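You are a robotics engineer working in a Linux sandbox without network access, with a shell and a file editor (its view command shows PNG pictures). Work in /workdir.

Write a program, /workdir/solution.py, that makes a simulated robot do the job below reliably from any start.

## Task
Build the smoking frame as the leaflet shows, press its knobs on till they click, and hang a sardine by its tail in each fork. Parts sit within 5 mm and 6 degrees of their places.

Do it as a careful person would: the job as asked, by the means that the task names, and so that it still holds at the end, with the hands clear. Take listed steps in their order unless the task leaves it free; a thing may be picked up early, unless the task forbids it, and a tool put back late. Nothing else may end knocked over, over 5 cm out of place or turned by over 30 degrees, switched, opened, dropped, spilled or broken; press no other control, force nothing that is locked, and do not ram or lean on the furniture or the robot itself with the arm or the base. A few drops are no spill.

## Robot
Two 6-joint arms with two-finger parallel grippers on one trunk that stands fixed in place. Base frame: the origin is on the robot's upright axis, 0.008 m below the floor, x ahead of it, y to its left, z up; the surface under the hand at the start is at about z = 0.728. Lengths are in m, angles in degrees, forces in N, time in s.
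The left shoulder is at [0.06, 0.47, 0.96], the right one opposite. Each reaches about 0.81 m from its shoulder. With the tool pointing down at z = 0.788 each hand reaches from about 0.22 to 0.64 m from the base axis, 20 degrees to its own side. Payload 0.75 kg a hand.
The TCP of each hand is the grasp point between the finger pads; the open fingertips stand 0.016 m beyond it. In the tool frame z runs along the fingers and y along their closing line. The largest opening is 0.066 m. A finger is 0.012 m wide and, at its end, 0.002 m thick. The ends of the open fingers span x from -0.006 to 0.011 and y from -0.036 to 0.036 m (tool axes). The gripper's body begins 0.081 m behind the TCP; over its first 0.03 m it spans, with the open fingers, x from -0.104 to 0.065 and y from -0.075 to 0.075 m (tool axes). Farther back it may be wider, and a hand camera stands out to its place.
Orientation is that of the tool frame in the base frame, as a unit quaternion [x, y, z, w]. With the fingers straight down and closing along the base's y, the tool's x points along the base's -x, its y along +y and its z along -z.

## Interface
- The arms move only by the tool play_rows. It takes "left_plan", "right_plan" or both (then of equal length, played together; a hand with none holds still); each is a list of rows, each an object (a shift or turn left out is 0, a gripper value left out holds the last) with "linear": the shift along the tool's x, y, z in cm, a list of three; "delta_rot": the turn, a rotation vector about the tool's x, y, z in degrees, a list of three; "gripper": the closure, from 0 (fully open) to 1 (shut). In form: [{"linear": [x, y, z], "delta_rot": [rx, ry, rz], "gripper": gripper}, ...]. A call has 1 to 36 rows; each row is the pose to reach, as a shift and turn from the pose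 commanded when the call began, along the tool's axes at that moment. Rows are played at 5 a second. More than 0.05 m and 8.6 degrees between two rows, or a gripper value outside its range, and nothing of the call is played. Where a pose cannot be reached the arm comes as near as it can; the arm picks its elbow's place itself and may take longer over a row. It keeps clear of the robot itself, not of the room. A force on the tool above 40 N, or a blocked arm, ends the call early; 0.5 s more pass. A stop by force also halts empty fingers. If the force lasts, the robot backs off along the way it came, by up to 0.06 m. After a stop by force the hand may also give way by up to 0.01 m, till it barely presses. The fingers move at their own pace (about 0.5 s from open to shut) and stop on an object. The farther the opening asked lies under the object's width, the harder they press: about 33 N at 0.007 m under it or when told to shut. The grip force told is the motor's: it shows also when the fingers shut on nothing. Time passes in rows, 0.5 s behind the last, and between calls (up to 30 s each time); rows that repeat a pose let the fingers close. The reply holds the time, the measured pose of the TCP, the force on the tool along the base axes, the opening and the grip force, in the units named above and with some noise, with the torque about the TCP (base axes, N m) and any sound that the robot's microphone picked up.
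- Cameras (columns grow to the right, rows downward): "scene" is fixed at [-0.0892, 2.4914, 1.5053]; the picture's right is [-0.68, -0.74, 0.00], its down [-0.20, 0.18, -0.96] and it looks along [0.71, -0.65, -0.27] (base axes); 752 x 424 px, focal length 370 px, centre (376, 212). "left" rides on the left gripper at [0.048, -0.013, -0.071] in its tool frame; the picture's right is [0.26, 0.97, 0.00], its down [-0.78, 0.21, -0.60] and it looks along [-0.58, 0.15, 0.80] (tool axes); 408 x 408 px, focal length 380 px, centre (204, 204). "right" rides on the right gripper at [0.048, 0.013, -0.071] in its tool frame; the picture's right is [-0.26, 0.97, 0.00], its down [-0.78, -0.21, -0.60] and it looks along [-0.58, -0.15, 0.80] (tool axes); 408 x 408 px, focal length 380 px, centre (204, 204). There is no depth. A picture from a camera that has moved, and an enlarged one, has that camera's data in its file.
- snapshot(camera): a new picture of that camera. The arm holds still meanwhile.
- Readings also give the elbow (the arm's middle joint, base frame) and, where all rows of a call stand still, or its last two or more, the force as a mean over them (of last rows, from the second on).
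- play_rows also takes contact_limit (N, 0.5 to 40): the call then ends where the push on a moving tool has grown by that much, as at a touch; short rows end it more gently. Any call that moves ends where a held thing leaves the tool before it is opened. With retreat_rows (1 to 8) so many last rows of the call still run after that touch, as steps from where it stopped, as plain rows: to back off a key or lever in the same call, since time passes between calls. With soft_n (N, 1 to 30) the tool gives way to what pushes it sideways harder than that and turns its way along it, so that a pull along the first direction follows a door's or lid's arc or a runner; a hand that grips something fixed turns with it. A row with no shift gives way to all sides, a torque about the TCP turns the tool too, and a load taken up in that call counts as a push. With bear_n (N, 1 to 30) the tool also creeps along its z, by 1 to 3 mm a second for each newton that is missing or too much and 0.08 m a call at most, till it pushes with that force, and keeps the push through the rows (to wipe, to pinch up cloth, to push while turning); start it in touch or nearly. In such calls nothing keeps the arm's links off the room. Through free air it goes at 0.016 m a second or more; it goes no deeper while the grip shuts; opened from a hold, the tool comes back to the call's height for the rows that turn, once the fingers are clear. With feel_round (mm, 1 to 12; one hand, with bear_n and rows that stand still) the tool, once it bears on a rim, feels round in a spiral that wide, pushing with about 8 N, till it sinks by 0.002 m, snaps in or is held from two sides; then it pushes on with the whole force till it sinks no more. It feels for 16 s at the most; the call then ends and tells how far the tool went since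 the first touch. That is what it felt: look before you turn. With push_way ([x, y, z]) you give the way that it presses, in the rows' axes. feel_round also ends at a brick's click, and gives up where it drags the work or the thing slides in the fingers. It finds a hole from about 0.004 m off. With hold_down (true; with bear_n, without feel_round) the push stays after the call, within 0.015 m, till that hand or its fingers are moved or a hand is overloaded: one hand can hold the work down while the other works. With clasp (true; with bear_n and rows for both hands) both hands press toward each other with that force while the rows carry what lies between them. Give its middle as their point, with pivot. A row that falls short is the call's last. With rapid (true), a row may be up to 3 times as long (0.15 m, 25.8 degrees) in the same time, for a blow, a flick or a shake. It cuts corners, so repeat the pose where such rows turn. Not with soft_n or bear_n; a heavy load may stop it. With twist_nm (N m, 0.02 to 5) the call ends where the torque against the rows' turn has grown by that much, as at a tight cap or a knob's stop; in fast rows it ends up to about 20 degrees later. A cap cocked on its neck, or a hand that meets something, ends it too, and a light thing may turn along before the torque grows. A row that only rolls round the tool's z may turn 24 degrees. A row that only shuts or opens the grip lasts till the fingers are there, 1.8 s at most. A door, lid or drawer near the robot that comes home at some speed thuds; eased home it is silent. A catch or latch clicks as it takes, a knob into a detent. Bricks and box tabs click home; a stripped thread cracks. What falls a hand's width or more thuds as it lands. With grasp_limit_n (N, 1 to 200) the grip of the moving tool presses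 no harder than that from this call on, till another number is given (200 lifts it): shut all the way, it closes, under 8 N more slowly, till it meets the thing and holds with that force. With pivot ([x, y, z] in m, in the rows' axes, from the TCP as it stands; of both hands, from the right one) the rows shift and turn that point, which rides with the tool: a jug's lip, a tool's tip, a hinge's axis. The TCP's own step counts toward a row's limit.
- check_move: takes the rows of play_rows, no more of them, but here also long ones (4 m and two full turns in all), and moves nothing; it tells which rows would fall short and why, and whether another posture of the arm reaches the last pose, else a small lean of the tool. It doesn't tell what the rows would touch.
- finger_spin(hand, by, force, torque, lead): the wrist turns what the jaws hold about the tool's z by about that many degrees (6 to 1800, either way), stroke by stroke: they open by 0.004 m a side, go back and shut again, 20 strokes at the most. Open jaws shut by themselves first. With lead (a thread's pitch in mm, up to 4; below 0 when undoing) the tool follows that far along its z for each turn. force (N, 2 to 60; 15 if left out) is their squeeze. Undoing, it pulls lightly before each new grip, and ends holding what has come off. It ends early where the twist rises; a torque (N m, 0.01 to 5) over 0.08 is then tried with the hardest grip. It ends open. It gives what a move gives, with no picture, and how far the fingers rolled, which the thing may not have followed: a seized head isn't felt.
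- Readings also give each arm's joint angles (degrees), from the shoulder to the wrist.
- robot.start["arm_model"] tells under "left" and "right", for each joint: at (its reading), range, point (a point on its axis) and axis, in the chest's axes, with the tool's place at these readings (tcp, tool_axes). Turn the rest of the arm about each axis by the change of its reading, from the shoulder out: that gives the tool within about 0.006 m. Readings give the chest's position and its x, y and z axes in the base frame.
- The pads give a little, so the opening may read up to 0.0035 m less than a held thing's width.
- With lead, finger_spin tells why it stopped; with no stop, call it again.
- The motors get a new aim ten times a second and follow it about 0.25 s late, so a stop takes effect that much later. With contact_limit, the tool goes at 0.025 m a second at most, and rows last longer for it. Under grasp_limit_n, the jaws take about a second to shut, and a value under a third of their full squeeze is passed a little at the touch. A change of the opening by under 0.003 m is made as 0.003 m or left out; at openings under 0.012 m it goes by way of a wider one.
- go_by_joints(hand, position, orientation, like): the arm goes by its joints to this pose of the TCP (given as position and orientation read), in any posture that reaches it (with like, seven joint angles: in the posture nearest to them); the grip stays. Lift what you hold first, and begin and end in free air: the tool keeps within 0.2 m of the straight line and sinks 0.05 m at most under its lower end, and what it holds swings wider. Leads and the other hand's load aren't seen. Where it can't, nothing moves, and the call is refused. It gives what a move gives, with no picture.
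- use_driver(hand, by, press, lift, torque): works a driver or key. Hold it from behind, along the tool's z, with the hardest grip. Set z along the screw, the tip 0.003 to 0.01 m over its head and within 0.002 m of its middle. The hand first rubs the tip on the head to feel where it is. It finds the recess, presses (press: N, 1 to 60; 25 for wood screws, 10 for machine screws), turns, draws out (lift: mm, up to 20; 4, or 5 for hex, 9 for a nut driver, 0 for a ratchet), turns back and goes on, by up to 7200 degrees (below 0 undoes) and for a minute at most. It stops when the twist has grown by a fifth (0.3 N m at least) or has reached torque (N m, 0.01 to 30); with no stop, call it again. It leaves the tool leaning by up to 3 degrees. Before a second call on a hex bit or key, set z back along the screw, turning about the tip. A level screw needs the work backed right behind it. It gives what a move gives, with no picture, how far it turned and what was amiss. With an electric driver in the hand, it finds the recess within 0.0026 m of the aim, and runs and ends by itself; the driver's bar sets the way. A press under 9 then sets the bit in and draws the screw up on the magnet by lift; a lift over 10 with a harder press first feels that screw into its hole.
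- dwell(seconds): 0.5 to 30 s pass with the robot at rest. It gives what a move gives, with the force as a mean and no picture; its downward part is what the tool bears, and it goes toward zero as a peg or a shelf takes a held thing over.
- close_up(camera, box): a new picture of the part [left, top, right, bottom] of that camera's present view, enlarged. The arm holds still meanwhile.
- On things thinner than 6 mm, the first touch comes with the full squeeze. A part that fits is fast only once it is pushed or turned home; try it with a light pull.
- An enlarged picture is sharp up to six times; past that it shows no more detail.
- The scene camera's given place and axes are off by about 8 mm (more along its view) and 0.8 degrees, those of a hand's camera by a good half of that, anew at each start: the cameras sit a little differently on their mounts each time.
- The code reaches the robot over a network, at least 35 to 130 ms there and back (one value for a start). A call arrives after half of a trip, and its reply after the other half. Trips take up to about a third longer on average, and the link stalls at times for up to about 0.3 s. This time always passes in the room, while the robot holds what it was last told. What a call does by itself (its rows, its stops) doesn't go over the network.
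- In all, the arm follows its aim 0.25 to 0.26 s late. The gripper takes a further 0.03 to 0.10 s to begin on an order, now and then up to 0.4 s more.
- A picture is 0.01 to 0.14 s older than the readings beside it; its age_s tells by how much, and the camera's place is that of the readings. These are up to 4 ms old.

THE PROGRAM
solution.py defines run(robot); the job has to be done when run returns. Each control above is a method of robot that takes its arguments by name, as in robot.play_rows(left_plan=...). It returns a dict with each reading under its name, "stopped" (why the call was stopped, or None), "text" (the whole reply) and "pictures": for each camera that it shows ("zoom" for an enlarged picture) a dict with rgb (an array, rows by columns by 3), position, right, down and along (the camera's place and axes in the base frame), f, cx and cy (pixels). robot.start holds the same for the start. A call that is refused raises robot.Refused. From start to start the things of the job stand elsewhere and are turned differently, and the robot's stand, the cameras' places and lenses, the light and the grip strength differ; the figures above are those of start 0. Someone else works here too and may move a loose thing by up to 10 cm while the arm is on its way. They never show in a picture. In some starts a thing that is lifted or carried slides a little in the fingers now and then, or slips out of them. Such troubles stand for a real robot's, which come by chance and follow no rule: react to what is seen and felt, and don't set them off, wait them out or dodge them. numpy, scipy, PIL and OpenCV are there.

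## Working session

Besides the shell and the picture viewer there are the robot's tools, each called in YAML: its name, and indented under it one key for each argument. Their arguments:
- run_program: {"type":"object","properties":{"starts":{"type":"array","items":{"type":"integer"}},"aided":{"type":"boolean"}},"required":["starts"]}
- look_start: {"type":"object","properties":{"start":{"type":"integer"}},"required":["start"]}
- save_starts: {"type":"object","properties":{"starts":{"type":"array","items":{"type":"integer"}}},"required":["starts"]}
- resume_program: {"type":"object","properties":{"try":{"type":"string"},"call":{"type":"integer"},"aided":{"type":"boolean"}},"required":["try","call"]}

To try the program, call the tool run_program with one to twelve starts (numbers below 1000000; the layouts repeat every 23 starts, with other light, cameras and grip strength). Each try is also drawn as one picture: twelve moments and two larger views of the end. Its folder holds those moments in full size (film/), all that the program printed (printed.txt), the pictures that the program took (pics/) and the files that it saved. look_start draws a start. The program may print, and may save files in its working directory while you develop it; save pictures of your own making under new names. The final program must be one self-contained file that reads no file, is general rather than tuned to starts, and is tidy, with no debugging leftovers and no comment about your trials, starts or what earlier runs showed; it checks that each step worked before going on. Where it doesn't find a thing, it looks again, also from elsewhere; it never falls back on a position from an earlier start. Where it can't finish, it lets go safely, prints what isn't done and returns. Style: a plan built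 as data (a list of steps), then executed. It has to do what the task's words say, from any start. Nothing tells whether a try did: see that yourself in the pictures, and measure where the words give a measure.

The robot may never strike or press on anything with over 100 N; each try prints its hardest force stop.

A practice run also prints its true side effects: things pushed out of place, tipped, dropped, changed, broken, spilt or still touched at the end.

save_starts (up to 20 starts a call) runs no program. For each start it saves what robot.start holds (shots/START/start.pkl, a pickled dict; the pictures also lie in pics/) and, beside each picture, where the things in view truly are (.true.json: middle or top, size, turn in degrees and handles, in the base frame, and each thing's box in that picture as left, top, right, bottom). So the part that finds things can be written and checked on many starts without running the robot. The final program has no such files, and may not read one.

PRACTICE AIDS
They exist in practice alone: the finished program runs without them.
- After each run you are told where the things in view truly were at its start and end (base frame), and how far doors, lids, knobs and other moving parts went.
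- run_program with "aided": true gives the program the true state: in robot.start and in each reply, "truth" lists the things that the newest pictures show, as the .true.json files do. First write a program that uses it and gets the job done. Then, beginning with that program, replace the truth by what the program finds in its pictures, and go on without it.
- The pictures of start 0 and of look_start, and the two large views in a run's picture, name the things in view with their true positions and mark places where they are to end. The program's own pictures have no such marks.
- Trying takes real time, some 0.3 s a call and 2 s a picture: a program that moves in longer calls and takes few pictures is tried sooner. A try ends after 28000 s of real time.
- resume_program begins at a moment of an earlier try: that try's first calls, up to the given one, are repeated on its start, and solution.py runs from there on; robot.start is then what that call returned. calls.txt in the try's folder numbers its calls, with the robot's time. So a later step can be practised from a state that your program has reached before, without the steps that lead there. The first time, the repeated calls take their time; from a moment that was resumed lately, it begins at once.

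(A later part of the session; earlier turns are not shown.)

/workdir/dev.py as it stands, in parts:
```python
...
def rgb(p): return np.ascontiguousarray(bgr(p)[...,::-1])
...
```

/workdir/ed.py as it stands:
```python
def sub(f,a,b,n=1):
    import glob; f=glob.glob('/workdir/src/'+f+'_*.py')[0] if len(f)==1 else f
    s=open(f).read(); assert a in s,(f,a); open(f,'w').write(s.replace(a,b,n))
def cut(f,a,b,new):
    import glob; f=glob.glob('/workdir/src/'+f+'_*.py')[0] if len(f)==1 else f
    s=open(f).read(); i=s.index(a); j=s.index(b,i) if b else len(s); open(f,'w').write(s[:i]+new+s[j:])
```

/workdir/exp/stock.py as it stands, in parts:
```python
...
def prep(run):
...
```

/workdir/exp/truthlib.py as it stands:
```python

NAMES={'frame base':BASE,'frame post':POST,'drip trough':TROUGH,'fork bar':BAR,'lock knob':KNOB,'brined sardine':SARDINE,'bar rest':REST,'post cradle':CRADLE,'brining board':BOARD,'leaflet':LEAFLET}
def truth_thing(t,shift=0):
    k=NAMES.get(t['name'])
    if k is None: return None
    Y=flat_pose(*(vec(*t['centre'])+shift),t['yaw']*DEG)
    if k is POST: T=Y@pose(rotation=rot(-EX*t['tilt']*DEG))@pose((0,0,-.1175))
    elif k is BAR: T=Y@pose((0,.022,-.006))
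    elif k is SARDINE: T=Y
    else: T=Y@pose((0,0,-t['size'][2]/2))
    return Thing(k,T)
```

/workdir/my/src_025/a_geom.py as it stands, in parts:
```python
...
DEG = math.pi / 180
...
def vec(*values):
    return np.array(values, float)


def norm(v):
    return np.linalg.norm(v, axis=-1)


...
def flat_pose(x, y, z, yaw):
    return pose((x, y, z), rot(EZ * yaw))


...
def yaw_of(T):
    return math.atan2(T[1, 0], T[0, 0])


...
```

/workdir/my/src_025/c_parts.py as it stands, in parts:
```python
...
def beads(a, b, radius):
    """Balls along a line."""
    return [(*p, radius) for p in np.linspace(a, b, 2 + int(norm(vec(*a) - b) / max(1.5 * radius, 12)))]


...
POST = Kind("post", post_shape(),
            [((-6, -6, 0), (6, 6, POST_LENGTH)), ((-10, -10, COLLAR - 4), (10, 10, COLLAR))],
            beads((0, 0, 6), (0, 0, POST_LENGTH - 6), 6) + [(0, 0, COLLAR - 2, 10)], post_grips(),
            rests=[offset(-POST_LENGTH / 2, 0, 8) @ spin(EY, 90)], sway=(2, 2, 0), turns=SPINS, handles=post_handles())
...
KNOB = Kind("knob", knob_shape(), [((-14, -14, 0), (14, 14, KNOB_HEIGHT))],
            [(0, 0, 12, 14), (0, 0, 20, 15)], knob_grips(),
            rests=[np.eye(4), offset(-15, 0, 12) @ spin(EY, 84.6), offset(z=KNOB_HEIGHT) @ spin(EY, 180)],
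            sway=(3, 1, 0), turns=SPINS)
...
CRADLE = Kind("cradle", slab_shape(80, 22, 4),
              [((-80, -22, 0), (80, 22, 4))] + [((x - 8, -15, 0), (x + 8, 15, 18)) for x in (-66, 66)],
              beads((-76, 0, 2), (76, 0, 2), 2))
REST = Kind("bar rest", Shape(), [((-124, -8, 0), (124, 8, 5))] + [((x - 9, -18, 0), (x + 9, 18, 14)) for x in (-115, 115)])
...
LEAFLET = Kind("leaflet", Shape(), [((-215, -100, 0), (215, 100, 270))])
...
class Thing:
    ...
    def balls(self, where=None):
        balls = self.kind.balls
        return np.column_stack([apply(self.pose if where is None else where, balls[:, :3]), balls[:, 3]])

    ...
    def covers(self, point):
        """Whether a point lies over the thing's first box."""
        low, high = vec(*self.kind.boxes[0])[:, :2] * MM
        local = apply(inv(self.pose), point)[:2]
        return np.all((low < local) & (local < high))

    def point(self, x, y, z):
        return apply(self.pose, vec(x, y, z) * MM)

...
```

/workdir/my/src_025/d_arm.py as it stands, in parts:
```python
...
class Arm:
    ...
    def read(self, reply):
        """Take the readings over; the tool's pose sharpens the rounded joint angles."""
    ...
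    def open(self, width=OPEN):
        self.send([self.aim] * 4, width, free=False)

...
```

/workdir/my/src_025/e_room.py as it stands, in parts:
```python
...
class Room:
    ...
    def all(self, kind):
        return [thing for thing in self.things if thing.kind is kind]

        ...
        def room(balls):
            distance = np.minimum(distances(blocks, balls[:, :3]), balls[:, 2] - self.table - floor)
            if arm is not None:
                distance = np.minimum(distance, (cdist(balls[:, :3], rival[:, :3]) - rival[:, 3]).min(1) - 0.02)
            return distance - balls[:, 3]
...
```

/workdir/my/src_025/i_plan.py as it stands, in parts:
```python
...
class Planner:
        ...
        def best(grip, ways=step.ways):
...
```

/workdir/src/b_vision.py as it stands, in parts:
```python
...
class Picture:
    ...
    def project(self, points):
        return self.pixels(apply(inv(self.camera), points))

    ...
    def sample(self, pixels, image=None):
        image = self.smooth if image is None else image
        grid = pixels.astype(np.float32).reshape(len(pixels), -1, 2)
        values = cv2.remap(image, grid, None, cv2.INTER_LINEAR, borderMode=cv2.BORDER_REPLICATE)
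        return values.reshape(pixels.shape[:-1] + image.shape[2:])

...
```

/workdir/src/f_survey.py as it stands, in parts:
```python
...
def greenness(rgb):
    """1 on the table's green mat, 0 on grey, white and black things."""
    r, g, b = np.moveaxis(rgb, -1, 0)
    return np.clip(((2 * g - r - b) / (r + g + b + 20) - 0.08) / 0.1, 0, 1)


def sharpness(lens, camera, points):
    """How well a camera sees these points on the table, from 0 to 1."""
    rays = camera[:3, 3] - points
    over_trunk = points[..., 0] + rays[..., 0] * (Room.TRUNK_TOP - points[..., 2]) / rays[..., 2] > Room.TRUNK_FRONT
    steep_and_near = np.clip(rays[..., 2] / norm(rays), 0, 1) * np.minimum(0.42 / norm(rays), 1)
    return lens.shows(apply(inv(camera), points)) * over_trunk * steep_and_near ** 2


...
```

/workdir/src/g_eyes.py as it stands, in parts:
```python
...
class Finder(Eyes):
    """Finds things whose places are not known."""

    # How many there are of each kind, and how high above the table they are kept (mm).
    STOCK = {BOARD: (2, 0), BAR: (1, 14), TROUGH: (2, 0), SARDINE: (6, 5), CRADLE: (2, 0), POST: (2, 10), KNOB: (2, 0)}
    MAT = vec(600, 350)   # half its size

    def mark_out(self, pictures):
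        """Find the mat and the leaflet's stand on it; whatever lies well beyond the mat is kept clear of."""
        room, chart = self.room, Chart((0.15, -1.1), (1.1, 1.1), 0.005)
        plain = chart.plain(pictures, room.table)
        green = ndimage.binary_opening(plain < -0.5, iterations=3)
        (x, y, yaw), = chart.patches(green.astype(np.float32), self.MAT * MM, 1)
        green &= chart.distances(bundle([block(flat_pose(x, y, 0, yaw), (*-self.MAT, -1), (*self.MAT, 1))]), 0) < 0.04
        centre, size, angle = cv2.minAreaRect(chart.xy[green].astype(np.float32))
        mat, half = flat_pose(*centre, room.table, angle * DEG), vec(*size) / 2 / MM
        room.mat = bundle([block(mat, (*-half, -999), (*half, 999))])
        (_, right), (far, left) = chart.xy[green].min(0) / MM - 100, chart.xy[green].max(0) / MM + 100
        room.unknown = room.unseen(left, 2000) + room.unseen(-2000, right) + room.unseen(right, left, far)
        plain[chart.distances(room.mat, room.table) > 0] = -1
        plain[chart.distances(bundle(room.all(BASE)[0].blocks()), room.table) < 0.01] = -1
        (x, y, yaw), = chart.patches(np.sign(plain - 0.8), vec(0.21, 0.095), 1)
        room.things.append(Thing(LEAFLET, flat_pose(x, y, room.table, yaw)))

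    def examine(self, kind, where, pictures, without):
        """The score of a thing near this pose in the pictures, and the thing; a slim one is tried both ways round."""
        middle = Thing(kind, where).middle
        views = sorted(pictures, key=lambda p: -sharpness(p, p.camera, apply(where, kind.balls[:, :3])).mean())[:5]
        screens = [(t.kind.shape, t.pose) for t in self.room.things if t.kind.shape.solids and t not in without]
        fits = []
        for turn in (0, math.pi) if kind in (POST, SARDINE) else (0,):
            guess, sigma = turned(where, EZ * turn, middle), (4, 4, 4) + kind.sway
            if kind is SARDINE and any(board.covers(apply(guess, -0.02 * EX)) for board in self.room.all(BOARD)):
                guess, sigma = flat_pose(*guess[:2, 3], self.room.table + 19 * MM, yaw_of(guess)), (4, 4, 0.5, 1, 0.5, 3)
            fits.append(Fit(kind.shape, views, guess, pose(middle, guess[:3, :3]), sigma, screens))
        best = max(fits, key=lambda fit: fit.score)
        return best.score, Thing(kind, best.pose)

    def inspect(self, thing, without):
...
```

```bash
cd /workdir && cat src/j_work.py
```

```text
# ---------------------------------------------------------------------------
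# Doing the steps
# ---------------------------------------------------------------------------

class Job:
    TRIES = 14
    LOOKS = (0.5, 0), (0.44, 0.3), (0.36, 0.8)   # for each look, the score that counts as seen and how much wider it is

    def __init__(self, robot):
        self.eyes = Finder(robot)
        self.room = self.eyes.room
        self.planner = Planner(self.room)
        self.frame = Frame()
        self.lost = []
        self.errand, self.fumbles = None, 0   # the choice by which the held thing was taken, and how often it was offered up

    def reach(self, choice):
        """Bring the fingers to a thing, after a last look at it; returns the tool's pose there."""
        arm, thing, grip = choice.arm, choice.thing, choice.grip
        self.eyes.park(self.room.other(arm))
        self.eyes.travel(arm, choice.pick.postures[0])
        built_in = thing in self.frame.whole()
        fit = self.eyes.measure([arm.snapshot()], thing, pose((thing.pose @ grip.tool)[:3, 3]), (3, 3, 0.7, 0, 0, 1.5), keep=built_in)
        if norm(fit.x[:3]) > (10 if built_in else 7) * MM:
            raise Lost(thing) if built_in or fit.score < 0.6 else Trouble("it lies elsewhere")
        tool = fit.pose @ grip.tool
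        arm.way_out = [tool @ BACK_OFF]
        arm.line(tool @ offset(z=-20), grip=grip.opening)
        arm.settle(tool @ offset(z=-20), frame=tool[:3, :3])
        arm.line(tool, step=0.005)
        arm.settle(tool, (1.5, 1, 1), (1.5, 1.5, 1.5), frame=tool[:3, :3], tries=2)
        return tool

    def slide(self, choice, parts):
        """Draw some joined parts over the table."""
        arm, grip = choice.arm, choice.grip
        print('  slide', arm.side, choice.thing.kind.name, round(choice.cost, 1), (grip.tool[:3, 3] / MM).round(), np.arcsin(grip.tool[2, :2]) / DEG, (choice.pick.postures[1] / DEG).round(), 'call', self.eyes.robot.n)  # DEBUG
        tool = self.reach(choice)
        if choice.thing.kind is SARDINE:
            arm.line(shifted(tool, -(MM + 0.45 * grip.opening * abs(tool[2, 1])) * EZ), free=False)
        self.lost.append(parts[0])
        arm.shut(choice.thing.kind.squeeze)
        before = arm.tool
        if arm.width > 0.4 * grip.width - MM:
            arm.haul([before @ T for T in choice.pick.way])
        change = flat_pose(*arm.tool[:2, 3], 0, yaw_of(arm.tool @ inv(before))) @ flat_pose(*-before[:2, 3], 0, 0)
        for part in parts:
            part.pose = change @ part.pose
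        print('  slid', parts[0].pose[:3, 3], yaw_of(parts[0].pose) / DEG)  # DEBUG
        arm.way_out = [arm.tool @ BACK_OFF]
        arm.open(grip.opening)
        arm.withdraw()

    def take(self, choice):
        """Grip a thing and lift it."""
        arm, thing = choice.arm, choice.thing
        tool = self.reach(choice)
        arm.held, thing.grip, self.errand, self.fumbles = thing, choice.grip, choice, 0
        arm.shut(thing.kind.squeeze)
        arm.check_hold()
        arm.line(*lifted(tool))
        arm.way_out = []

    def awkward(self, steps, choice):
        """Whether the frame should stand elsewhere for these steps, while it can still be slid."""
        if steps[0].kind is POST:
            return abs(self.frame.base.pose[0, 0]) > 0.45
        if steps[0].kind is BAR:
            return not choice or choice.cost > 6
        return not self.frame.parts(SARDINE) and not all(any(cost < 5 for cost, _, _ in self.planner.puts(step)) for step in steps)

    def fetch(self, step):
        """Take up a thing for the step or, where the hands don't reach, slide it or the frame nearer."""
        planner, frame = self.planner, self.frame
        steps = [other for other in frame.steps if other.kind is step.kind and not other.thing]
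        things = [thing for thing in self.room.all(step.kind) if thing not in frame.whole()]
        if not things:
            self.eyes.complete()
            raise Trouble(f"no {step.kind.name} was at hand")
        pairs = planner.match(steps, things)
        handiest, _, choice = next((pair for pair in pairs if pair[2]), pairs[0])
        step.x, handiest.x = handiest.x, step.x
        if self.awkward(steps, choice) and (drag := planner.bring_round(frame)):
            self.slide(drag, frame.whole())
            return
        if not choice or choice.put.cost > 4 + step.tries:
            choice = planner.roundabout(step, [thing for _, thing, _ in pairs], choice.put.cost - 2 if choice else math.inf) or choice
        if choice:
            self.take(choice)
        elif drag := planner.draw_nearer(things):
            self.slide(drag, [drag.thing])
        elif not frame.parts(SARDINE) and (drag := planner.bring_round(frame)):
            self.slide(drag, frame.whole())
        else:
            raise Trouble("no hand can bring it")

    def compare(self, watcher, step, thing, expected, sigma):
        """Measure a thing against its place; expected() tells its likely pose and the frame of sigma."""
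        used = []
        for least, widening in self.LOOKS:
            spots = [spot + widening * (spot - spot.mean(0)) for spot in step.spots(thing)]
            pictures = self.eyes.photograph(watcher, [thing] + step.mates(), spots, step.rises, used)
            measure = functools.partial(self.eyes.measure, pictures, least=least)
            used += pictures
            try:
                step.sight_place(measure)
                thing.pose, frame = expected()
                return measure(thing, frame, sigma)
            except Lost as lost:
                missing = lost.thing
        raise Lost(missing)

    def observe(self, arm, step):
        """Let the other hand's camera find how the held thing stands to its place."""
        arm.check_hold()
        thing = arm.held
        thing.pose = arm.tool @ inv(thing.grip.tool)
        self.compare(self.room.other(arm), step, thing, lambda: (thing.pose, arm.tool @ offset(z=10)), step.slip)
        thing.grip = thing.grip._replace(tool=inv(thing.pose) @ arm.tool)

    @staticmethod
    def feel_toward(arm, start, end):
        """Go on in short stages; False if something stands in the way."""
        stages = math.ceil(gap(start, end)[0] / 0.011)
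        for k in range(stages):
            goal = between(start, end, (k + 1) / stages)
            arm.line(goal, step=0.0025, free=False)
            lag = (goal - arm.tool)[:3, 3] @ unit((end - start)[:3, 3])
            print('   lag', round(lag / MM, 1), ((goal - arm.tool)[:3, 3] / MM).round(1), arm.force)  # DEBUG
            if lag > 5 * MM:
                return False
        return True

    def put(self, arm, step, option):
        """Bring the held thing into its place."""
        thing, way = arm.held, option.way

        def tools(poses):
            return [step.place() @ T @ thing.grip.tool for T in poses]

        self.eyes.travel(arm, option.postures[0])
        arm.bound_for = option.postures
        self.observe(arm, step)
        if np.any(vec(*gap(arm.tool, tools(way.path)[0])) > (15 * MM, 10 * DEG)):
            raise Trouble("it has shifted in the hand")
        entry = tools(way.entry)
        if entry:
            for tool in entry + tools(way.core)[:1]:
                arm.line(tool)
                arm.way_out.insert(0, tool)
            self.observe(arm, step)
        for _ in range(4):
            hover, gate, end = tools(way.core)
            distance, angle = gap(arm.tool, hover)
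            print('  hover off', round(distance / MM, 1), round(angle / DEG, 1))  # DEBUG
            if distance < 8 * MM and angle < 6 * DEG:
                arm.way_out = [gate, hover] + entry[::-1]
                arm.line(hover, gate, step=0.004)
                arm.settle(gate, step.slack, step.twist_slack, apply(inv(thing.grip.tool), vec(*step.tip) * MM), step.place()[:3, :3])
                if self.feel_toward(arm, gate, end):
                    self.observe(arm, step)
                    miss = norm(thing.point(*step.tip) - apply(step.place() @ way.core[-1], vec(*step.tip) * MM))
                    print('  end off', round(miss / MM, 1), vec(*gap(arm.tool, tools(way.core)[-1])) / (MM, DEG))  # DEBUG
                    if miss < 6 * MM:
                        break
                arm.line(gate, free=False)
            arm.line(hover)
            arm.way_out = entry[::-1]
            self.observe(arm, step)
        else:
            raise Trouble("it does not go in")
        if way.close:
            arm.line(*tools(way.close), step=0.003, turn=2 * DEG, free=False)

    def let_go(self, arm):
        thing = arm.held
        thing.pose = arm.tool @ inv(thing.grip.tool)
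        arm.open(thing.grip.opening)
        arm.held, arm.bound_for, arm.way_out = None, [], [arm.tool @ BACK_OFF]
        arm.withdraw()

    def set_down(self, arm, option):
        """Lay the held thing on the mat."""
        tool = option.way @ arm.held.grip.tool
        self.eyes.travel(arm, option.postures[-1])
        arm.way_out = lifted(tool)
        arm.line(lifted(tool)[0], shifted(tool, 11 * MM * EZ))
        self.feel_toward(arm, shifted(tool, 11 * MM * EZ), shifted(tool, MM * EZ))
        self.let_go(arm)

    def confirm(self, step):
        """Look whether a thing that was let go sits in its place."""
        thing = step.thing

        def expected():
            seat = step.seat(thing)
            return seat, pose(apply(seat, vec(*step.tip) * MM), step.place()[:3, :3])
        try:
            miss = self.compare(step.watcher, step, thing, expected, step.play).x[:6] / np.repeat((MM, DEG), 3)
        except Lost as lost:
            step.thing = None if lost.thing is thing else thing
            raise
        print('  sits', miss.round(1))  # DEBUG
        if np.any(np.abs(miss) > step.allowed):
            step.thing = None
            raise Trouble("it sits askew")
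        step.done = True

    def attempt(self, step):
        """Take up a thing for the step and put it in its place or, if that hand can't, hand it over."""
        if not self.room.holder():
            self.fetch(step)
        arm = self.room.holder()
        if not arm:
            return
        thing = arm.held
        self.eyes.park(self.room.other(arm))
        option = self.errand.put and self.planner.putting(arm, step)(thing.grip)
        print('  put', step.x, arm.side, option and (round(option.cost, 1), (option.postures[-2] / DEG).round()), 'call', self.eyes.robot.n)  # DEBUG
        self.fumbles += 1
        if option and self.fumbles % 3:
            self.put(arm, step, option)
            step.thing, step.watcher = thing, self.room.other(arm)
            self.let_go(arm)
            self.frame.reopen(Review)
        else:
            relay = self.planner.relay(step, [self.errand._replace(grip=thing.grip)])
            self.set_down(arm, relay[1] if relay else self.errand.pick)

    def bring(self, step):
        if not step.thing:
            self.attempt(step)
        if step.thing:
            self.confirm(step)

    def press(self, step):
        """Press a knob on with the fingertips till it clicks; one that has clicked before may still be fast."""
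        choice = self.planner.pressing(self.frame.part(KNOB, step.x))
        arm, point = choice.arm, apply(inv(choice.grip.tool), (KNOB_HEIGHT + 6) * MM * EZ)
        print('  press', arm.side, round(choice.cost, 1), (choice.pick.postures[1] / DEG).round())  # DEBUG
        above = self.reach(choice)
        arm.way_out.insert(0, above)
        touching = shifted(above, -8 * MM * EZ)
        arm.line(touching, step=0.003, free=False)
        step.force = arm.press(touching, point, step.force + 9 if step.force else 60) or step.force
        arm.withdraw()
        if not step.force:
            raise Trouble("it did not click")
        step.done = True

    def review(self, step):
        """Have each sardine looked at once more, since hanging one may upset another."""
        self.frame.reopen(HangSardine)
        step.done = True

    def recover(self):
        """Draw the hands back into free air, and find again what has moved or fallen."""
        for arm in self.room.arms:
            arm.bound_for = []
            if arm.held and not arm.holds():
                self.lost.append(arm.held)
                self.let_go(arm)
            arm.withdraw()
        while self.lost:
            thing = self.lost[0]
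            if thing in self.frame.whole():
                group = self.frame.group([self.frame.base] + self.frame.parts(TROUGH))
                group.members = self.frame.whole()
                self.eyes.relocate(group)
                self.frame.move(group.pose, group.members)
            elif not any(arm.held is thing for arm in self.room.arms):
                self.eyes.relocate(thing)
            self.lost = [other for other in self.lost if other is not thing]

    def build(self):
        self.frame.base = self.eyes.survey()
        while self.frame.open_steps():
            step = self.frame.open_steps()[0]
            if step.tries == self.TRIES:
                raise Trouble(f"{step} was tried {step.tries} times")
            self.planner.whim = 0.7 * max(step.tries - 1, 0)
            step.tries += 1
            print(step, 'try', step.tries, 'call', self.eyes.robot.n)  # DEBUG
            try:
                self.recover()
                getattr(self, step.action)(step)
            except Trouble as trouble:
                print(f"{step}: {trouble}")
                if isinstance(trouble, Lost):
                    self.lost.append(trouble.thing.members[0])
            if step.done:
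                step.tries = 0
            if not self.room.holder() and any([arm.hear("pop") for arm in self.room.arms]):
                print("A knob has come loose")
                self.frame.reopen(SetKnob, PressKnob)

    def clear_hands(self):
        """Put back what is still held, and take both hands away."""
        for arm in sorted(self.room.arms, key=lambda arm: bool(arm.held)):
            with contextlib.suppress(Trouble):
                arm.withdraw()
                if arm.held:
                    self.set_down(arm, self.errand.pick)
            with contextlib.suppress(Trouble):
                self.eyes.park(arm)


def run(robot):
    job = Job(robot)
    try:
        job.build()
    except Trouble as trouble:
        print(f"Giving up: {trouble}")
    job.clear_hands()
    for step in job.frame.open_steps():
        print(f"Not done: {step}")
```

```bash
cd /workdir && cat exp/harness.py exp/dbg.py exp/stock.py exp/t52.py; ls exp; ls runs | tail -30
```

```text
import pickle, time, traceback
class Logger:
    def __init__(self, robot):
        self._r=robot; self.start=robot.start; self.Refused=robot.Refused; self.n=0; self.tag=None; self.imgs={}
        self.log=[dict(n=0,name='start',kw={},reply=self._strip(robot.start),tag=None)]
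    def _strip(self,r):
        for c,p in r.get('pictures',{}).items(): self.imgs[(self.n,c)]=cv2.imencode('.jpg',np.ascontiguousarray(p['rgb'][...,::-1]),[cv2.IMWRITE_JPEG_QUALITY,96,cv2.IMWRITE_JPEG_SAMPLING_FACTOR,cv2.IMWRITE_JPEG_SAMPLING_FACTOR_444])[1].tobytes()
        d=dict(r); d['pictures']={c:{k:v for k,v in p.items() if k!='rgb'} for c,p in r.get('pictures',{}).items()}
        return d
    def note(self,**kw): self.log.append(dict(n=self.n,name='note',kw=kw,reply=None,tag=None))
    def __getattr__(self,name):
        f=getattr(self._r,name)
        def g(**kw):
            self.n+=1
            if self.n>globals().get('MAXN',1900) or time.process_time()>globals().get('MAXT',750): raise RuntimeError('watchdog')
            try: r=f(**kw)
            except self.Refused as e:
                self.log.append(dict(n=self.n,name=name,kw=kw,reply=None,refused=str(e),tag=self.tag)); raise
            self.log.append(dict(n=self.n,name=name,kw=kw,reply=self._strip(r),tag=self.tag)); return r
        return g
    def save(self): pickle.dump(self.log,open('log.pkl','wb')); pickle.dump(self.imgs,open('imgs.pkl','wb'))
_run=run
def run(robot):
    import sys
    L=Logger(robot);out=sys.stdout;sys.stdout=open('out.txt','w',buffering=1);err=None
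    np.set_printoptions(precision=4,suppress=True,linewidth=200)
    try: _run(L)
    except Exception: err=traceback.format_exc();print(err)
    finally: sys.stdout.close();sys.stdout=out;L.save()
    if err: print(err[-600:])

_measure=Eyes.measure
def measure(self,pictures,thing,frame,sigma,*a,**k):
    before=thing.pose;n=self.robot.n
    rec=dict(fit=thing.kind.name,guess=before,frame=frame,sigma=sigma,pics=[p.n for p in pictures],wobble=pictures[0].wobble,cams=[p.camera for p in pictures],tools={a.side:(a.tool,a.width) for a in self.arms},things=[(t.kind.name,t.pose) for t in self.room.things if t not in thing.members],members=[(t.kind.name,t.pose) for t in thing.members])
    try: f=_measure(self,pictures,thing,frame,sigma,*a,**k)
    except Lost: self.robot.note(pose=None,**rec);print('    LOST',thing.kind.name,n);raise
    self.robot.note(pose=f.pose,score=f.score,places=[s.place(f.x) for s in f.sightings],**rec)
    print('    fit',n,thing.kind.name if thing.members[0] is thing else 'anchor',(f.x[:6]/np.repeat((MM,DEG),3)).round(1),round(f.score,2));return f
Eyes.measure=measure
_develop=Arm.develop
def develop(self,data):
    p=_develop(self,data);p.n=getattr(self.robot,'n',0);return p
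Arm.develop=develop
_settle=Arm.settle
def settle(self,*a,**k):
    n=self.robot.n;r=_settle(self,*a,**k);print('    settle',self.robot.n-n,round(r,2));return r
Arm.settle=settle
_shut=Arm.shut
def shut(self,*a,**k):
    _shut(self,*a,**k);print('    shut',round(self.width/MM,1))
Arm.shut=shut
_calibrate=Lookout.calibrate
def calibrate(self):
    base=_calibrate(self);self.robot.note(errors={a.side:a.errors for a in self.arms},base=base);return base
Lookout.calibrate=calibrate
_sweep=Lookout.sweep
def sweep(self,*a):
    ps=_sweep(self,*a);self.robot.note(sweep=[p.n for p in ps]);print('  sweep',len(ps),self.robot.n);return ps
Lookout.sweep=sweep
_attempt=Job.attempt
def state(J):
    R=J.room;ix=lambda t:R.things.index(t) if t else None
    J.eyes.robot.note(state=[(t.kind.name,t.pose,t.grip and tuple(t.grip)) for t in R.things],mat=R.mat,unknown=R.unknown,table=R.table,steps=[ix(s.thing) for s in J.frame.steps],
        arms={a.side:dict(errors=a.errors,aim=a.aim,command=a.command,command_known=a.command_known,band_shift=a.band_shift.copy(),motors=a.motors,width=a.width,held=ix(a.held)) for a in R.arms})
def attempt(self,step):
    state(self);_attempt(self,step)
Job.attempt=attempt
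_clear=Job.clear_hands
def clear_hands(self):
    _clear(self);state(self);print('END',self.eyes.robot.n,'cpu',round(time.process_time()))
Job.clear_hands=clear_hands
"""stock.py [-v] runs: offline stock-taking against truth"""
import os; os.environ['OMP_NUM_THREADS']='1';os.environ['OPENBLAS_NUM_THREADS']='1'
import sys; sys.path.insert(0,'/workdir')
from off import *
import resource,io
cv2.setNumThreads(1)
exec(open('exp/truthlib.py').read())
V='-v' in sys.argv
def prep(run):
    log,pics=load(run);sw=notes(log,'sweep')[0]['sweep'];L=Finder(Fake(log,pics));n=notes(log,'errors')[-1]
    for a in L.arms: a.learn(n['errors'][a.side])
    L.room.table=n['base'][2,3];P=[]
    for p in pics:
        if p['cam']!='scene' and 0<p['n']<=sw[-1]:
            a=L.arms[p['cam']=='right'];a.read(p['read']);P.append(a.develop(dict(p,rgb=rgb(p))));P[-1].n=p['n']
    L.room.things=[Thing(BASE,n['base'])]
    T=[t for t in map(truth_thing,truths(log,sw[-1])) if t];B=[t for t in T if t.kind is BASE][0].pose
    for t in T: t.pose=shifted(t.pose,n['base'][:3,3]-B[:3,3])
    return L,P,T
def one(run):
    L,P,T=prep(run);R=L.room;t0=time.process_time();ins=[]
    def inspect(t,w): ins.append(t);raise Trouble()
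    L.inspect=inspect;y=R.things[0].pose[1,3];buf=io.StringIO()
    with contextlib.redirect_stdout(buf):
        L.mark_out(P);L.take_stock(Chart((.2,y-.68),(.88,y+.68),.003),P,.5)
    o=f'{run} mat {np.sort(R.mat[1][0][:2]*2)} leaf {R.all(LEAFLET)[0].pose[:2,3]-inv(R.mat[0][0])[:2,3]} {time.process_time()-t0:.0f}s {resource.getrusage(0).ru_maxrss>>10}MB ins {len(ins)}'
    near=lambda a,b:a.kind is b.kind and norm(a.middle-b.middle)<.012
    o+=' MISS '+' '.join(f'{t.kind.name}{t.middle[:2].round(2)}' for t in T if len(t.kind.balls) and not any(near(t,u) for u in R.things))
    o+=' FALSE '+' '.join(f'{t.kind.name}{t.middle[:2].round(2)}' for t in R.things if len(t.kind.balls) and not any(near(t,u) for u in T))
    return o+('\n'+re.sub(r'\s+',' ',buf.getvalue().replace('\n',';')) if V else '')
if __name__=='__main__':
    import multiprocessing as mp
    rs=[os.path.basename(os.path.dirname(r)) for a in sys.argv[1:] for r in sorted(glob.glob(f'runs/{a}*/log.pkl'))]
    with mp.Pool(2,maxtasksperchild=1) as p:
        for r in p.imap(one,rs): print(r,flush=True)
exec(open('/workdir/exp/stock.py').read().split("def one")[0])
def one(run):
    L,P,T=prep(run);out={}
    mats=[np.median(p.rgb.max(2)[g]) for p in P for g in [greenness(p.smooth)>.99] if g.mean()>.1]
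    m=np.median(mats)
    for t in T:
        if not len(t.kind.balls): continue
        X=t.balls()[:,:3] if t.kind is not CRADLE else apply(t.pose,np.array([(x,y,4) for x in range(-70,71,20) for y in(-15,15)])*MM)
        views=sorted(P,key=lambda p:-sharpness(p,p.camera,X).mean())[:5]
        v=np.concatenate([p.sample(p.project(X)).max(1)[sharpness(p,p.camera,X)>0] for p in views])
        out.setdefault(t.kind.name,[]).append(f'{np.median(v)/m:.2f}')
    return f'{run} {min(mats):.0f}-{max(mats):.0f} '+' | '.join(k[:4]+' '+' '.join(sorted(out[k])[::max(1,len(out[k])-1)]) for k in sorted(out))
import multiprocessing as mp
rs=[os.path.basename(os.path.dirname(r)) for a in sys.argv[1:] for r in sorted(glob.glob(f'runs/{a}*/log.pkl'))]
with mp.Pool(2,maxtasksperchild=1) as p:
    for r in p.imap(one,rs): print(r,flush=True)
calls.py
dbg.py
e1.py
e2.py
e3.py
e4.py
e5.py
e6.py
e7.py
e8.py
e9.py
grip.py
harness.py
hung.py
mini.py
none.py
o.sh
pic.py
refit.py
show.py
stock.py
surv.py
t20.py
t21.py
t22.py
t23.py
t24.py
t25.py
t26.py
t27.py
t28.py
t29.py
t30.py
t31.py
t32.py
t33.py
t34.py
t35.py
t36.py
t37.py
t38.py
t39.py
t40.py
t41.py
t42.py
t43.py
t44.py
t45.py
t46.py
t47.py
t48.py
t50.py
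t51.py
t52.py
top.py
tr.py
truthlib.py
v13.py
022_start7
023_start1
023_start13
023_start19
023_start2
023_start37
023_start7
024_start1
024_start13
024_start18
024_start49
024_start5
024_start7
024_start9
025_start15
025_start18
025_start22
025_start49
026_start0
026_start10
026_start11
026_start12
026_start16
026_start17
026_start20
026_start21
026_start3
026_start4
026_start6
026_start8
```

```bash
cd /workdir && cp -r src my/src_026 && cat > /tmp/e.py <<'EOF'
from ed import *
sub('c','''              beads((-76, 0, 2), (76, 0, 2), 2))''','''              [(x, y, 2, 2) for x in range(-70, 71, 20) for y in (-15, 15)])''')
sub('g','''    MAT = vec(600, 350)   # half its size
''','''    MAT = vec(600, 350)   # half its size
    daylight = None       # how bright the mat shows
''')
sub('g','''        room.things.append(Thing(LEAFLET, flat_pose(x, y, room.table, yaw)))
''','''        room.things.append(Thing(LEAFLET, flat_pose(x, y, room.table, yaw)))
        self.daylight = np.median(np.concatenate([p.rgb.max(2)[greenness(p.smooth) > 0.99] for p in pictures]))

    def is_dark(self, thing, pictures):
        points = thing.balls()[:, :3]
        light = np.concatenate([p.sample(p.project(points)).max(1)[sharpness(p, p.camera, points) > 0] for p in pictures])
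        return np.sum(light < 0.55 * self.daylight) > len(light) / 2
''')
sub('g','''        return best.score, Thing(kind, best.pose)
''','''        thing = Thing(kind, best.pose)
        if kind is POST:
            return best.score + 0.15 * any(cradle.covers(thing.point(0, 0, 80)) and cradle.covers(thing.point(0, 0, 150))
                                           for cradle in self.room.all(CRADLE)), thing
        return best.score * (self.is_dark(thing, views) == (kind in (CRADLE, KNOB))), thing
''')
EOF
PYTHONPATH=. python3 /tmp/e.py && cat off.py | head -40 && time python3 exp/stock.py 024 025 026
```

```text
"""offline: loads the sources and a run"""
import glob,time
from dev import *
for f in sorted(glob.glob('/workdir/src/[a-y]_*.py')): exec(compile(open(f).read(),f,'exec'))
class Fake:
    def __init__(s,log,pics):
        s.start=dict(log[0]['reply']); s.start['pictures']={p['cam']:dict(p,rgb=rgb(p)) for p in pics if p['n']==0}
    def note(s,**kw): pass
def notes(log,key): return [e['kw'] for e in log if e['name']=='note' and key in e['kw']]
def truths(log,upto=None):
    out=[]
    for e in log:
        if upto is not None and e['n']>upto: break
        r=e['reply']
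        if r and r.get('truth'):
            t=r['truth']; t=t if isinstance(t,list) else [x for v in t.values() for x in v]
            for x in t:
                out=[o for o in out if not(o['name']==x['name'] and np.linalg.norm(np.subtract(o['centre'],x['centre']))<0.015)]+[x]
    return out
def setup(run,cls=None,cal=True):
    log,pics=load(run); L=(cls or Lookout)(Fake(log,pics))
    n=notes(log,'errors')
    if n and cal:
        for a in L.arms:
            e=n[-1]['errors'][a.side]; a.learn(e if len(e)==24 else np.r_[e[:16],e[20:]] if len(e)==28 else np.r_[e,e[14],np.zeros(8)]); a.seen_mount=a.mount()
        L.room.table=n[-1]['base'][2,3]
    out=[]
    for p in pics:
        if p['cam']=='scene': continue
        a=L.arms[p['cam']=='right']; a.read(p['read']); P=a.develop(dict(p,rgb=rgb(p))); P.n=p['n']; P.zoom=p['zoom']; P.truth=p['truth']; out.append(P)
    return L,log,out
024_start1 mat [0.698 1.197] leaf [0.202 0.194] 50s 353MB ins 0 MISS  FALSE 
024_start13 mat [0.697 1.197] leaf [0.239 0.277] 53s 366MB ins 0 MISS  FALSE 
024_start18 mat [0.69826025 1.19918418] leaf [0.21484891 0.3076467 ] 47s 360MB ins 0 MISS  FALSE 
024_start49 mat [0.7014392  1.19884121] leaf [0.21043519 0.3308825 ] 49s 372MB ins 0 MISS  FALSE 
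024_start5 mat [0.70087326 1.19799125] leaf [0.22996988 0.27387165] 46s 379MB ins 0 MISS  FALSE 
024_start7 mat [0.69756746 1.19846988] leaf [0.1916233  0.29409137] 48s 370MB ins 0 MISS  FALSE 
024_start9 mat [0.6987381  1.19817197] leaf [0.23329103 0.27076416] 48s 394MB ins 0 MISS  FALSE 
025_start15 mat [0.69667828 1.19810188] leaf [0.20138708 0.33459367] 44s 370MB ins 4 MISS cradle[0.28 0.32] post[0.28 0.34] post[ 0.32 -0.41] sardine[ 0.53 -0.36] FALSE sardine[0.29 0.32] post[ 0.54 -0.37]
025_start18 mat [0.69791758 1.19893765] leaf [0.21989379 0.30791269] 43s 428MB ins 1 MISS  FALSE 
025_start22 mat [0.69955051 1.19869936] leaf [0.24961592 0.32168198] 44s 369MB ins 2 MISS  FALSE 
025_start49 mat [0.70022815 1.19900179] leaf [0.20968429 0.3302349 ] 46s 379MB ins 0 MISS  FALSE 
026_start0 mat [0.69918501 1.19812715] leaf [0.24311964 0.30736992] 45s 382MB ins 0 MISS  FALSE 
026_start10 mat [0.69491637 1.19818926] leaf [0.21926094 0.18892274] 50s 342MB ins 0 MISS  FALSE 
026_start11 mat [0.69739527 1.19717574] leaf [0.18472964 0.33520714] 45s 349MB ins 1 MISS cradle[0.2  0.35] post[0.2  0.37] FALSE 
026_start12 mat [0.69988853 1.19730413] leaf [0.2307226 0.180894 ] 49s 359MB ins 0 MISS  FALSE 
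026_start16 mat [0.69662726 1.19688869] leaf [0.18586768 0.21327943] 50s 355MB ins 2 MISS sardine[ 0.76 -0.4 ] FALSE 
026_start17 mat [0.69499999 1.19499993] leaf [0.24250003 0.32750003] 48s 362MB ins 0 MISS  FALSE 
026_start20 mat [0.70061594 1.19827938] leaf [0.27619412 0.25411573] 48s 346MB ins 1 MISS  FALSE 
026_start21 mat [0.69991046 1.19723904] leaf [0.2467583 0.3017102] 47s 381MB ins 0 MISS  FALSE 
026_start3 mat [0.69895238 1.19714439] leaf [0.21259924 0.32808383] 48s 360MB ins 0 MISS  FALSE 
026_start4 mat [0.6975044  1.19724309] leaf [0.23383148 0.29861747] 49s 355MB ins 0 MISS  FALSE 
026_start6 mat [0.69869131 1.20003211] leaf [0.21088977 0.333231  ] 48s 357MB ins 0 MISS  FALSE 
026_start8 mat [0.6984576  1.19812655] leaf [0.19106392 0.32226791] 47s 340MB ins 0 MISS  FALSE 
real	9m38.346s
user	17m49.867s
sys	0m28.342s
```

```bash
cd /workdir && sed -i "s/for a in sys.argv\[1:\] for r/for a in sys.argv[1:] if a!='-v' for r/" exp/stock.py && time python3 exp/stock.py -v 025_start15 026_start11 026_start16; cat runs/026_start11/out.txt | tail -50; tail -30 runs/026_start16/out.txt
```

```text
025_start15 mat [0.697 1.198] leaf [0.201 0.335] 45s 353MB ins 4 MISS cradle[0.28 0.32] post[0.28 0.34] post[ 0.32 -0.41] sardine[ 0.53 -0.36] FALSE sardine[0.29 0.32] post[ 0.54 -0.37]
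 board 0.97 0.0 [ 0.53 -0.356 0.719]; board 0.72 0.0 [0.492 0.336 0.72 ]; board 0.53 0.68 [0.585 0.336 0.719]; board 0.47 0.52 [0.596 0.335 0.72 ]; fork bar 0.82 0.0 [ 0.32 -0.021 0.737]; fork bar 0.66 0.85 [0.317 0.037 0.737]; fork bar 0.54 0.85 [ 0.323 -0.078 0.738]; trough 0.83 0.0 [0.41 0.071 0.729]; trough 0.82 0.0 [ 0.409 -0.131 0.729]; trough 0.48 0.0 [ 0.502 -0.337 0.723]; trough 0.4 0.0 [ 0.502 -0.381 0.724]; sardine 0.76 0.0 [ 0.465 -0.361 0.736]; sardine 0.74 0.0 [0.603 0.35 0.729]; sardine 0.73 0.0 [0.489 0.337 0.736]; sardine 0.67 0.0 [0.404 0.338 0.736]; sardine 0.65 0.0 [ 0.744 -0.316 0.726]; sardine 0.62 0.0 [0.287 0.321 0.731]; sardine 0.58 0.0 [ 0.526 -0.358 0.736]; sardine 0.38 0.07 [ 0.502 -0.361 0.736]; cradle 0.55 0.0 [ 0.318 -0.387 0.719]; inspected 0.55 [ 0.318 -0.387 0.719]; post 0.51 0.0 [ 0.537 -0.374 0.734]; inspected 0.51 [ 0.537 -0.374 0.734]; post 0.49 0.0 [ 0.321 -0.404 0.736]; inspected 0.49 [ 0.321 -0.404 0.736]; post 0.48 0.0 [ 0.321 -0.404 0.736]; inspected 0.48 [ 0.321 -0.404 0.736]; post 0.46 0.57 [ 0.536 -0.343 0.732]; post 0.4 0.76 [ 0.536 -0.323 0.733]; knob 0.73 0.0 [0.349 0.239 0.732]; knob 0.63 0.0 [ 0.379 -0.275 0.733];
026_start11 mat [0.697 1.197] leaf [0.185 0.335] 45s 341MB ins 1 MISS cradle[0.2  0.35] post[0.2  0.37] FALSE 
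 board 0.94 0.0 [ 0.522 -0.357 0.719]; board 0.94 0.0 [0.408 0.39 0.719]; fork bar 0.88 0.0 [0.244 0.011 0.737]; fork bar 0.73 0.85 [ 0.245 -0.047 0.737]; fork bar 0.63 0.85 [0.242 0.069 0.738]; trough 0.87 0.0 [ 0.623 -0.043 0.728]; trough 0.84 0.0 [0.336 0.095 0.727]; trough 0.4 0.0 [0.435 0.409 0.719]; sardine 0.85 0.0 [ 0.644 -0.297 0.729]; sardine 0.81 0.0 [ 0.461 -0.381 0.735]; sardine 0.76 0.0 [ 0.522 -0.358 0.735]; sardine 0.68 0.0 [0.343 0.403 0.735]; sardine 0.68 1.0 [0.343 0.403 0.735]; sardine 0.66 0.0 [0.408 0.393 0.735]; sardine 0.61 0.0 [0.473 0.434 0.735]; cradle 0.63 0.0 [ 0.258 -0.335 0.719]; post 0.69 0.0 [ 0.252 -0.351 0.733]; post 0.69 1.0 [ 0.252 -0.351 0.733]; post 0.4 0.43 [ 0.255 -0.341 0.727]; inspected 0.35 [ 0.265 -0.319 0.723]; knob 0.72 0.0 [ 0.356 -0.077 0.731]; knob 0.66 0.0 [0.297 0.205 0.732];
026_start16 mat [0.69662726 1.19688869] leaf [0.18586768 0.21327943] 46s 355MB ins 2 MISS sardine[ 0.76 -0.4 ] FALSE 
 board 0.89 0.0 [ 0.64728945 -0.37404937 0.7114044 ]; board 0.88 0.0 [0.49421833 0.31971939 0.71099421]; board 0.49 0.8 [ 0.67707497 -0.36984343 0.71178632]; board 0.45 0.8 [0.54412909 0.32633062 0.71072751]; fork bar 0.81 0.0 [ 0.31943426 -0.04379625 0.73043893]; fork bar 0.62 0.85 [0.31331211 0.01385228 0.7308473 ]; fork bar 0.53 0.85 [ 0.32527504 -0.10146417 0.73135897]; trough 0.85 0.0 [0.39902032 0.04832336 0.7213923 ]; trough 0.81 0.0 [ 0.42939636 -0.14322869 0.72043248]; trough 0.36 0.0 [ 0.62064859 -0.39859116 0.71645723]; sardine 0.7 0.0 [0.49361697 0.32195704 0.72793339]; sardine 0.66 0.0 [0.57163427 0.35659115 0.72800965]; sardine 0.66 0.0 [ 0.58303417 -0.38495912 0.72774556]; sardine 0.65 0.0 [ 0.64315005 -0.37551043 0.72810926]; sardine 0.61 0.93 [0.49267379 0.31785512 0.72809526]; sardine 0.56 0.0 [0.42502884 0.31142197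 0.72797305]; sardine 0.5 0.0 [ 0.7643605 -0.40433637 0.72388608]; inspected 0.5 [ 0.7643605 -0.40433637 0.72388608]; sardine 0.41 0.4 [ 0.62462625 -0.38019844 0.7281576 ]; cradle 0.6 0.0 [0.27304119 0.2739937 0.71080602]; cradle 0.57 0.0 [ 0.34851689 -0.42068982 0.71119819]; post 0.64 0.0 [0.27083844 0.29130091 0.72517147]; post 0.63 1.0 [0.27098773 0.29126612 0.72580011]; post 0.52 0.0 [ 0.34955094 -0.43798985 0.72587067]; inspected 0.52 [ 0.34955094 -0.43798985 0.72587067]; post 0.52 1.0 [ 0.34960932 -0.43804226 0.72571109]; knob 0.68 0.0 [0.35589723 0.23144857 0.7242514 ]; knob 0.64 0.0 [ 0.39704908 -0.29729062 0.72553439];
[0.7 0.4 0.3 0.5 0.3 0.5 0.4 0.7 0.4 1.5 0.5 0.2 1.3 0.5 0.7 1.9 1.  0.7 0.6 0.6 0.3 0.5 0.6 0.7] [0.4576 0.032  0.7163] -89.1606893754994
  sweep 19 137
MB 251 21.102367936
[0.5 0.6 0.4 0.5 0.3 0.7 0.2 0.7 1.  0.5 0.7 0.7 0.8 1.  1.4 0.3 0.9 1.5 0.9 0.9 0.4 0.4 0.4 0.3] [ 0.5374 -0.0158  0.7092] -85.85879034015724
  sweep 19 116
MB 249 21.624258208
real	1m31.753s
user	2m13.851s
sys	0m2.791s
```

```bash
cd /workdir && cat > exp/t53.py <<'EOF'
"""t53 run x y: crops of the best views of a place with true outlines"""
exec(open('/workdir/exp/stock.py').read().split("def one")[0])
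rows=[]
for k in range(1,len(sys.argv),3):
    L,P,T=prep(sys.argv[k]);X=vec(float(sys.argv[k+1]),float(sys.argv[k+2]),L.room.table)
    t=min([t for t in T if len(t.kind.balls)],key=lambda t:norm(t.middle-X));B=t.balls()[:,:3]
    views=sorted(P,key=lambda p:-sharpness(p,p.camera,B).mean())[:6];row=[]
    print([round(sharpness(p,p.camera,B).mean(),2) for p in views],t.kind.name,yaw_of(t.pose)/DEG)
    for p in views:
        u,v=p.project(X).astype(int);im=np.pad(p.rgb,((200,200),(200,200),(0,0)))[v+100:v+300,u+100:u+300]
        row.append(cv2.resize(im,(300,300),interpolation=cv2.INTER_CUBIC))
    rows.append(np.hstack(row))
cv2.imwrite('my/a.png',np.vstack(rows)[...,::-1])
EOF
python3 exp/t53.py 025_start15 .28 .32 025_start15 .318 -.387 026_start11 .2 .35 026_start16 .76 -.4
```

```text
[np.float64(0.67), np.float64(0.64), np.float64(0.43), np.float64(0.42), np.float64(0.34), np.float64(0.06)] cradle -84.0
[np.float64(0.48), np.float64(0.42), np.float64(0.4), np.float64(0.4), np.float64(0.12), np.float64(0.09)] cradle -81.0
[np.float64(0.89), np.float64(0.5), np.float64(0.13), np.float64(0.12), np.float64(0.07), np.float64(0.03)] cradle -82.0
[np.float64(0.63), np.float64(0.59), np.float64(0.41), np.float64(0.28), np.float64(0.28), np.float64(0.26)] sardine 79.0
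```

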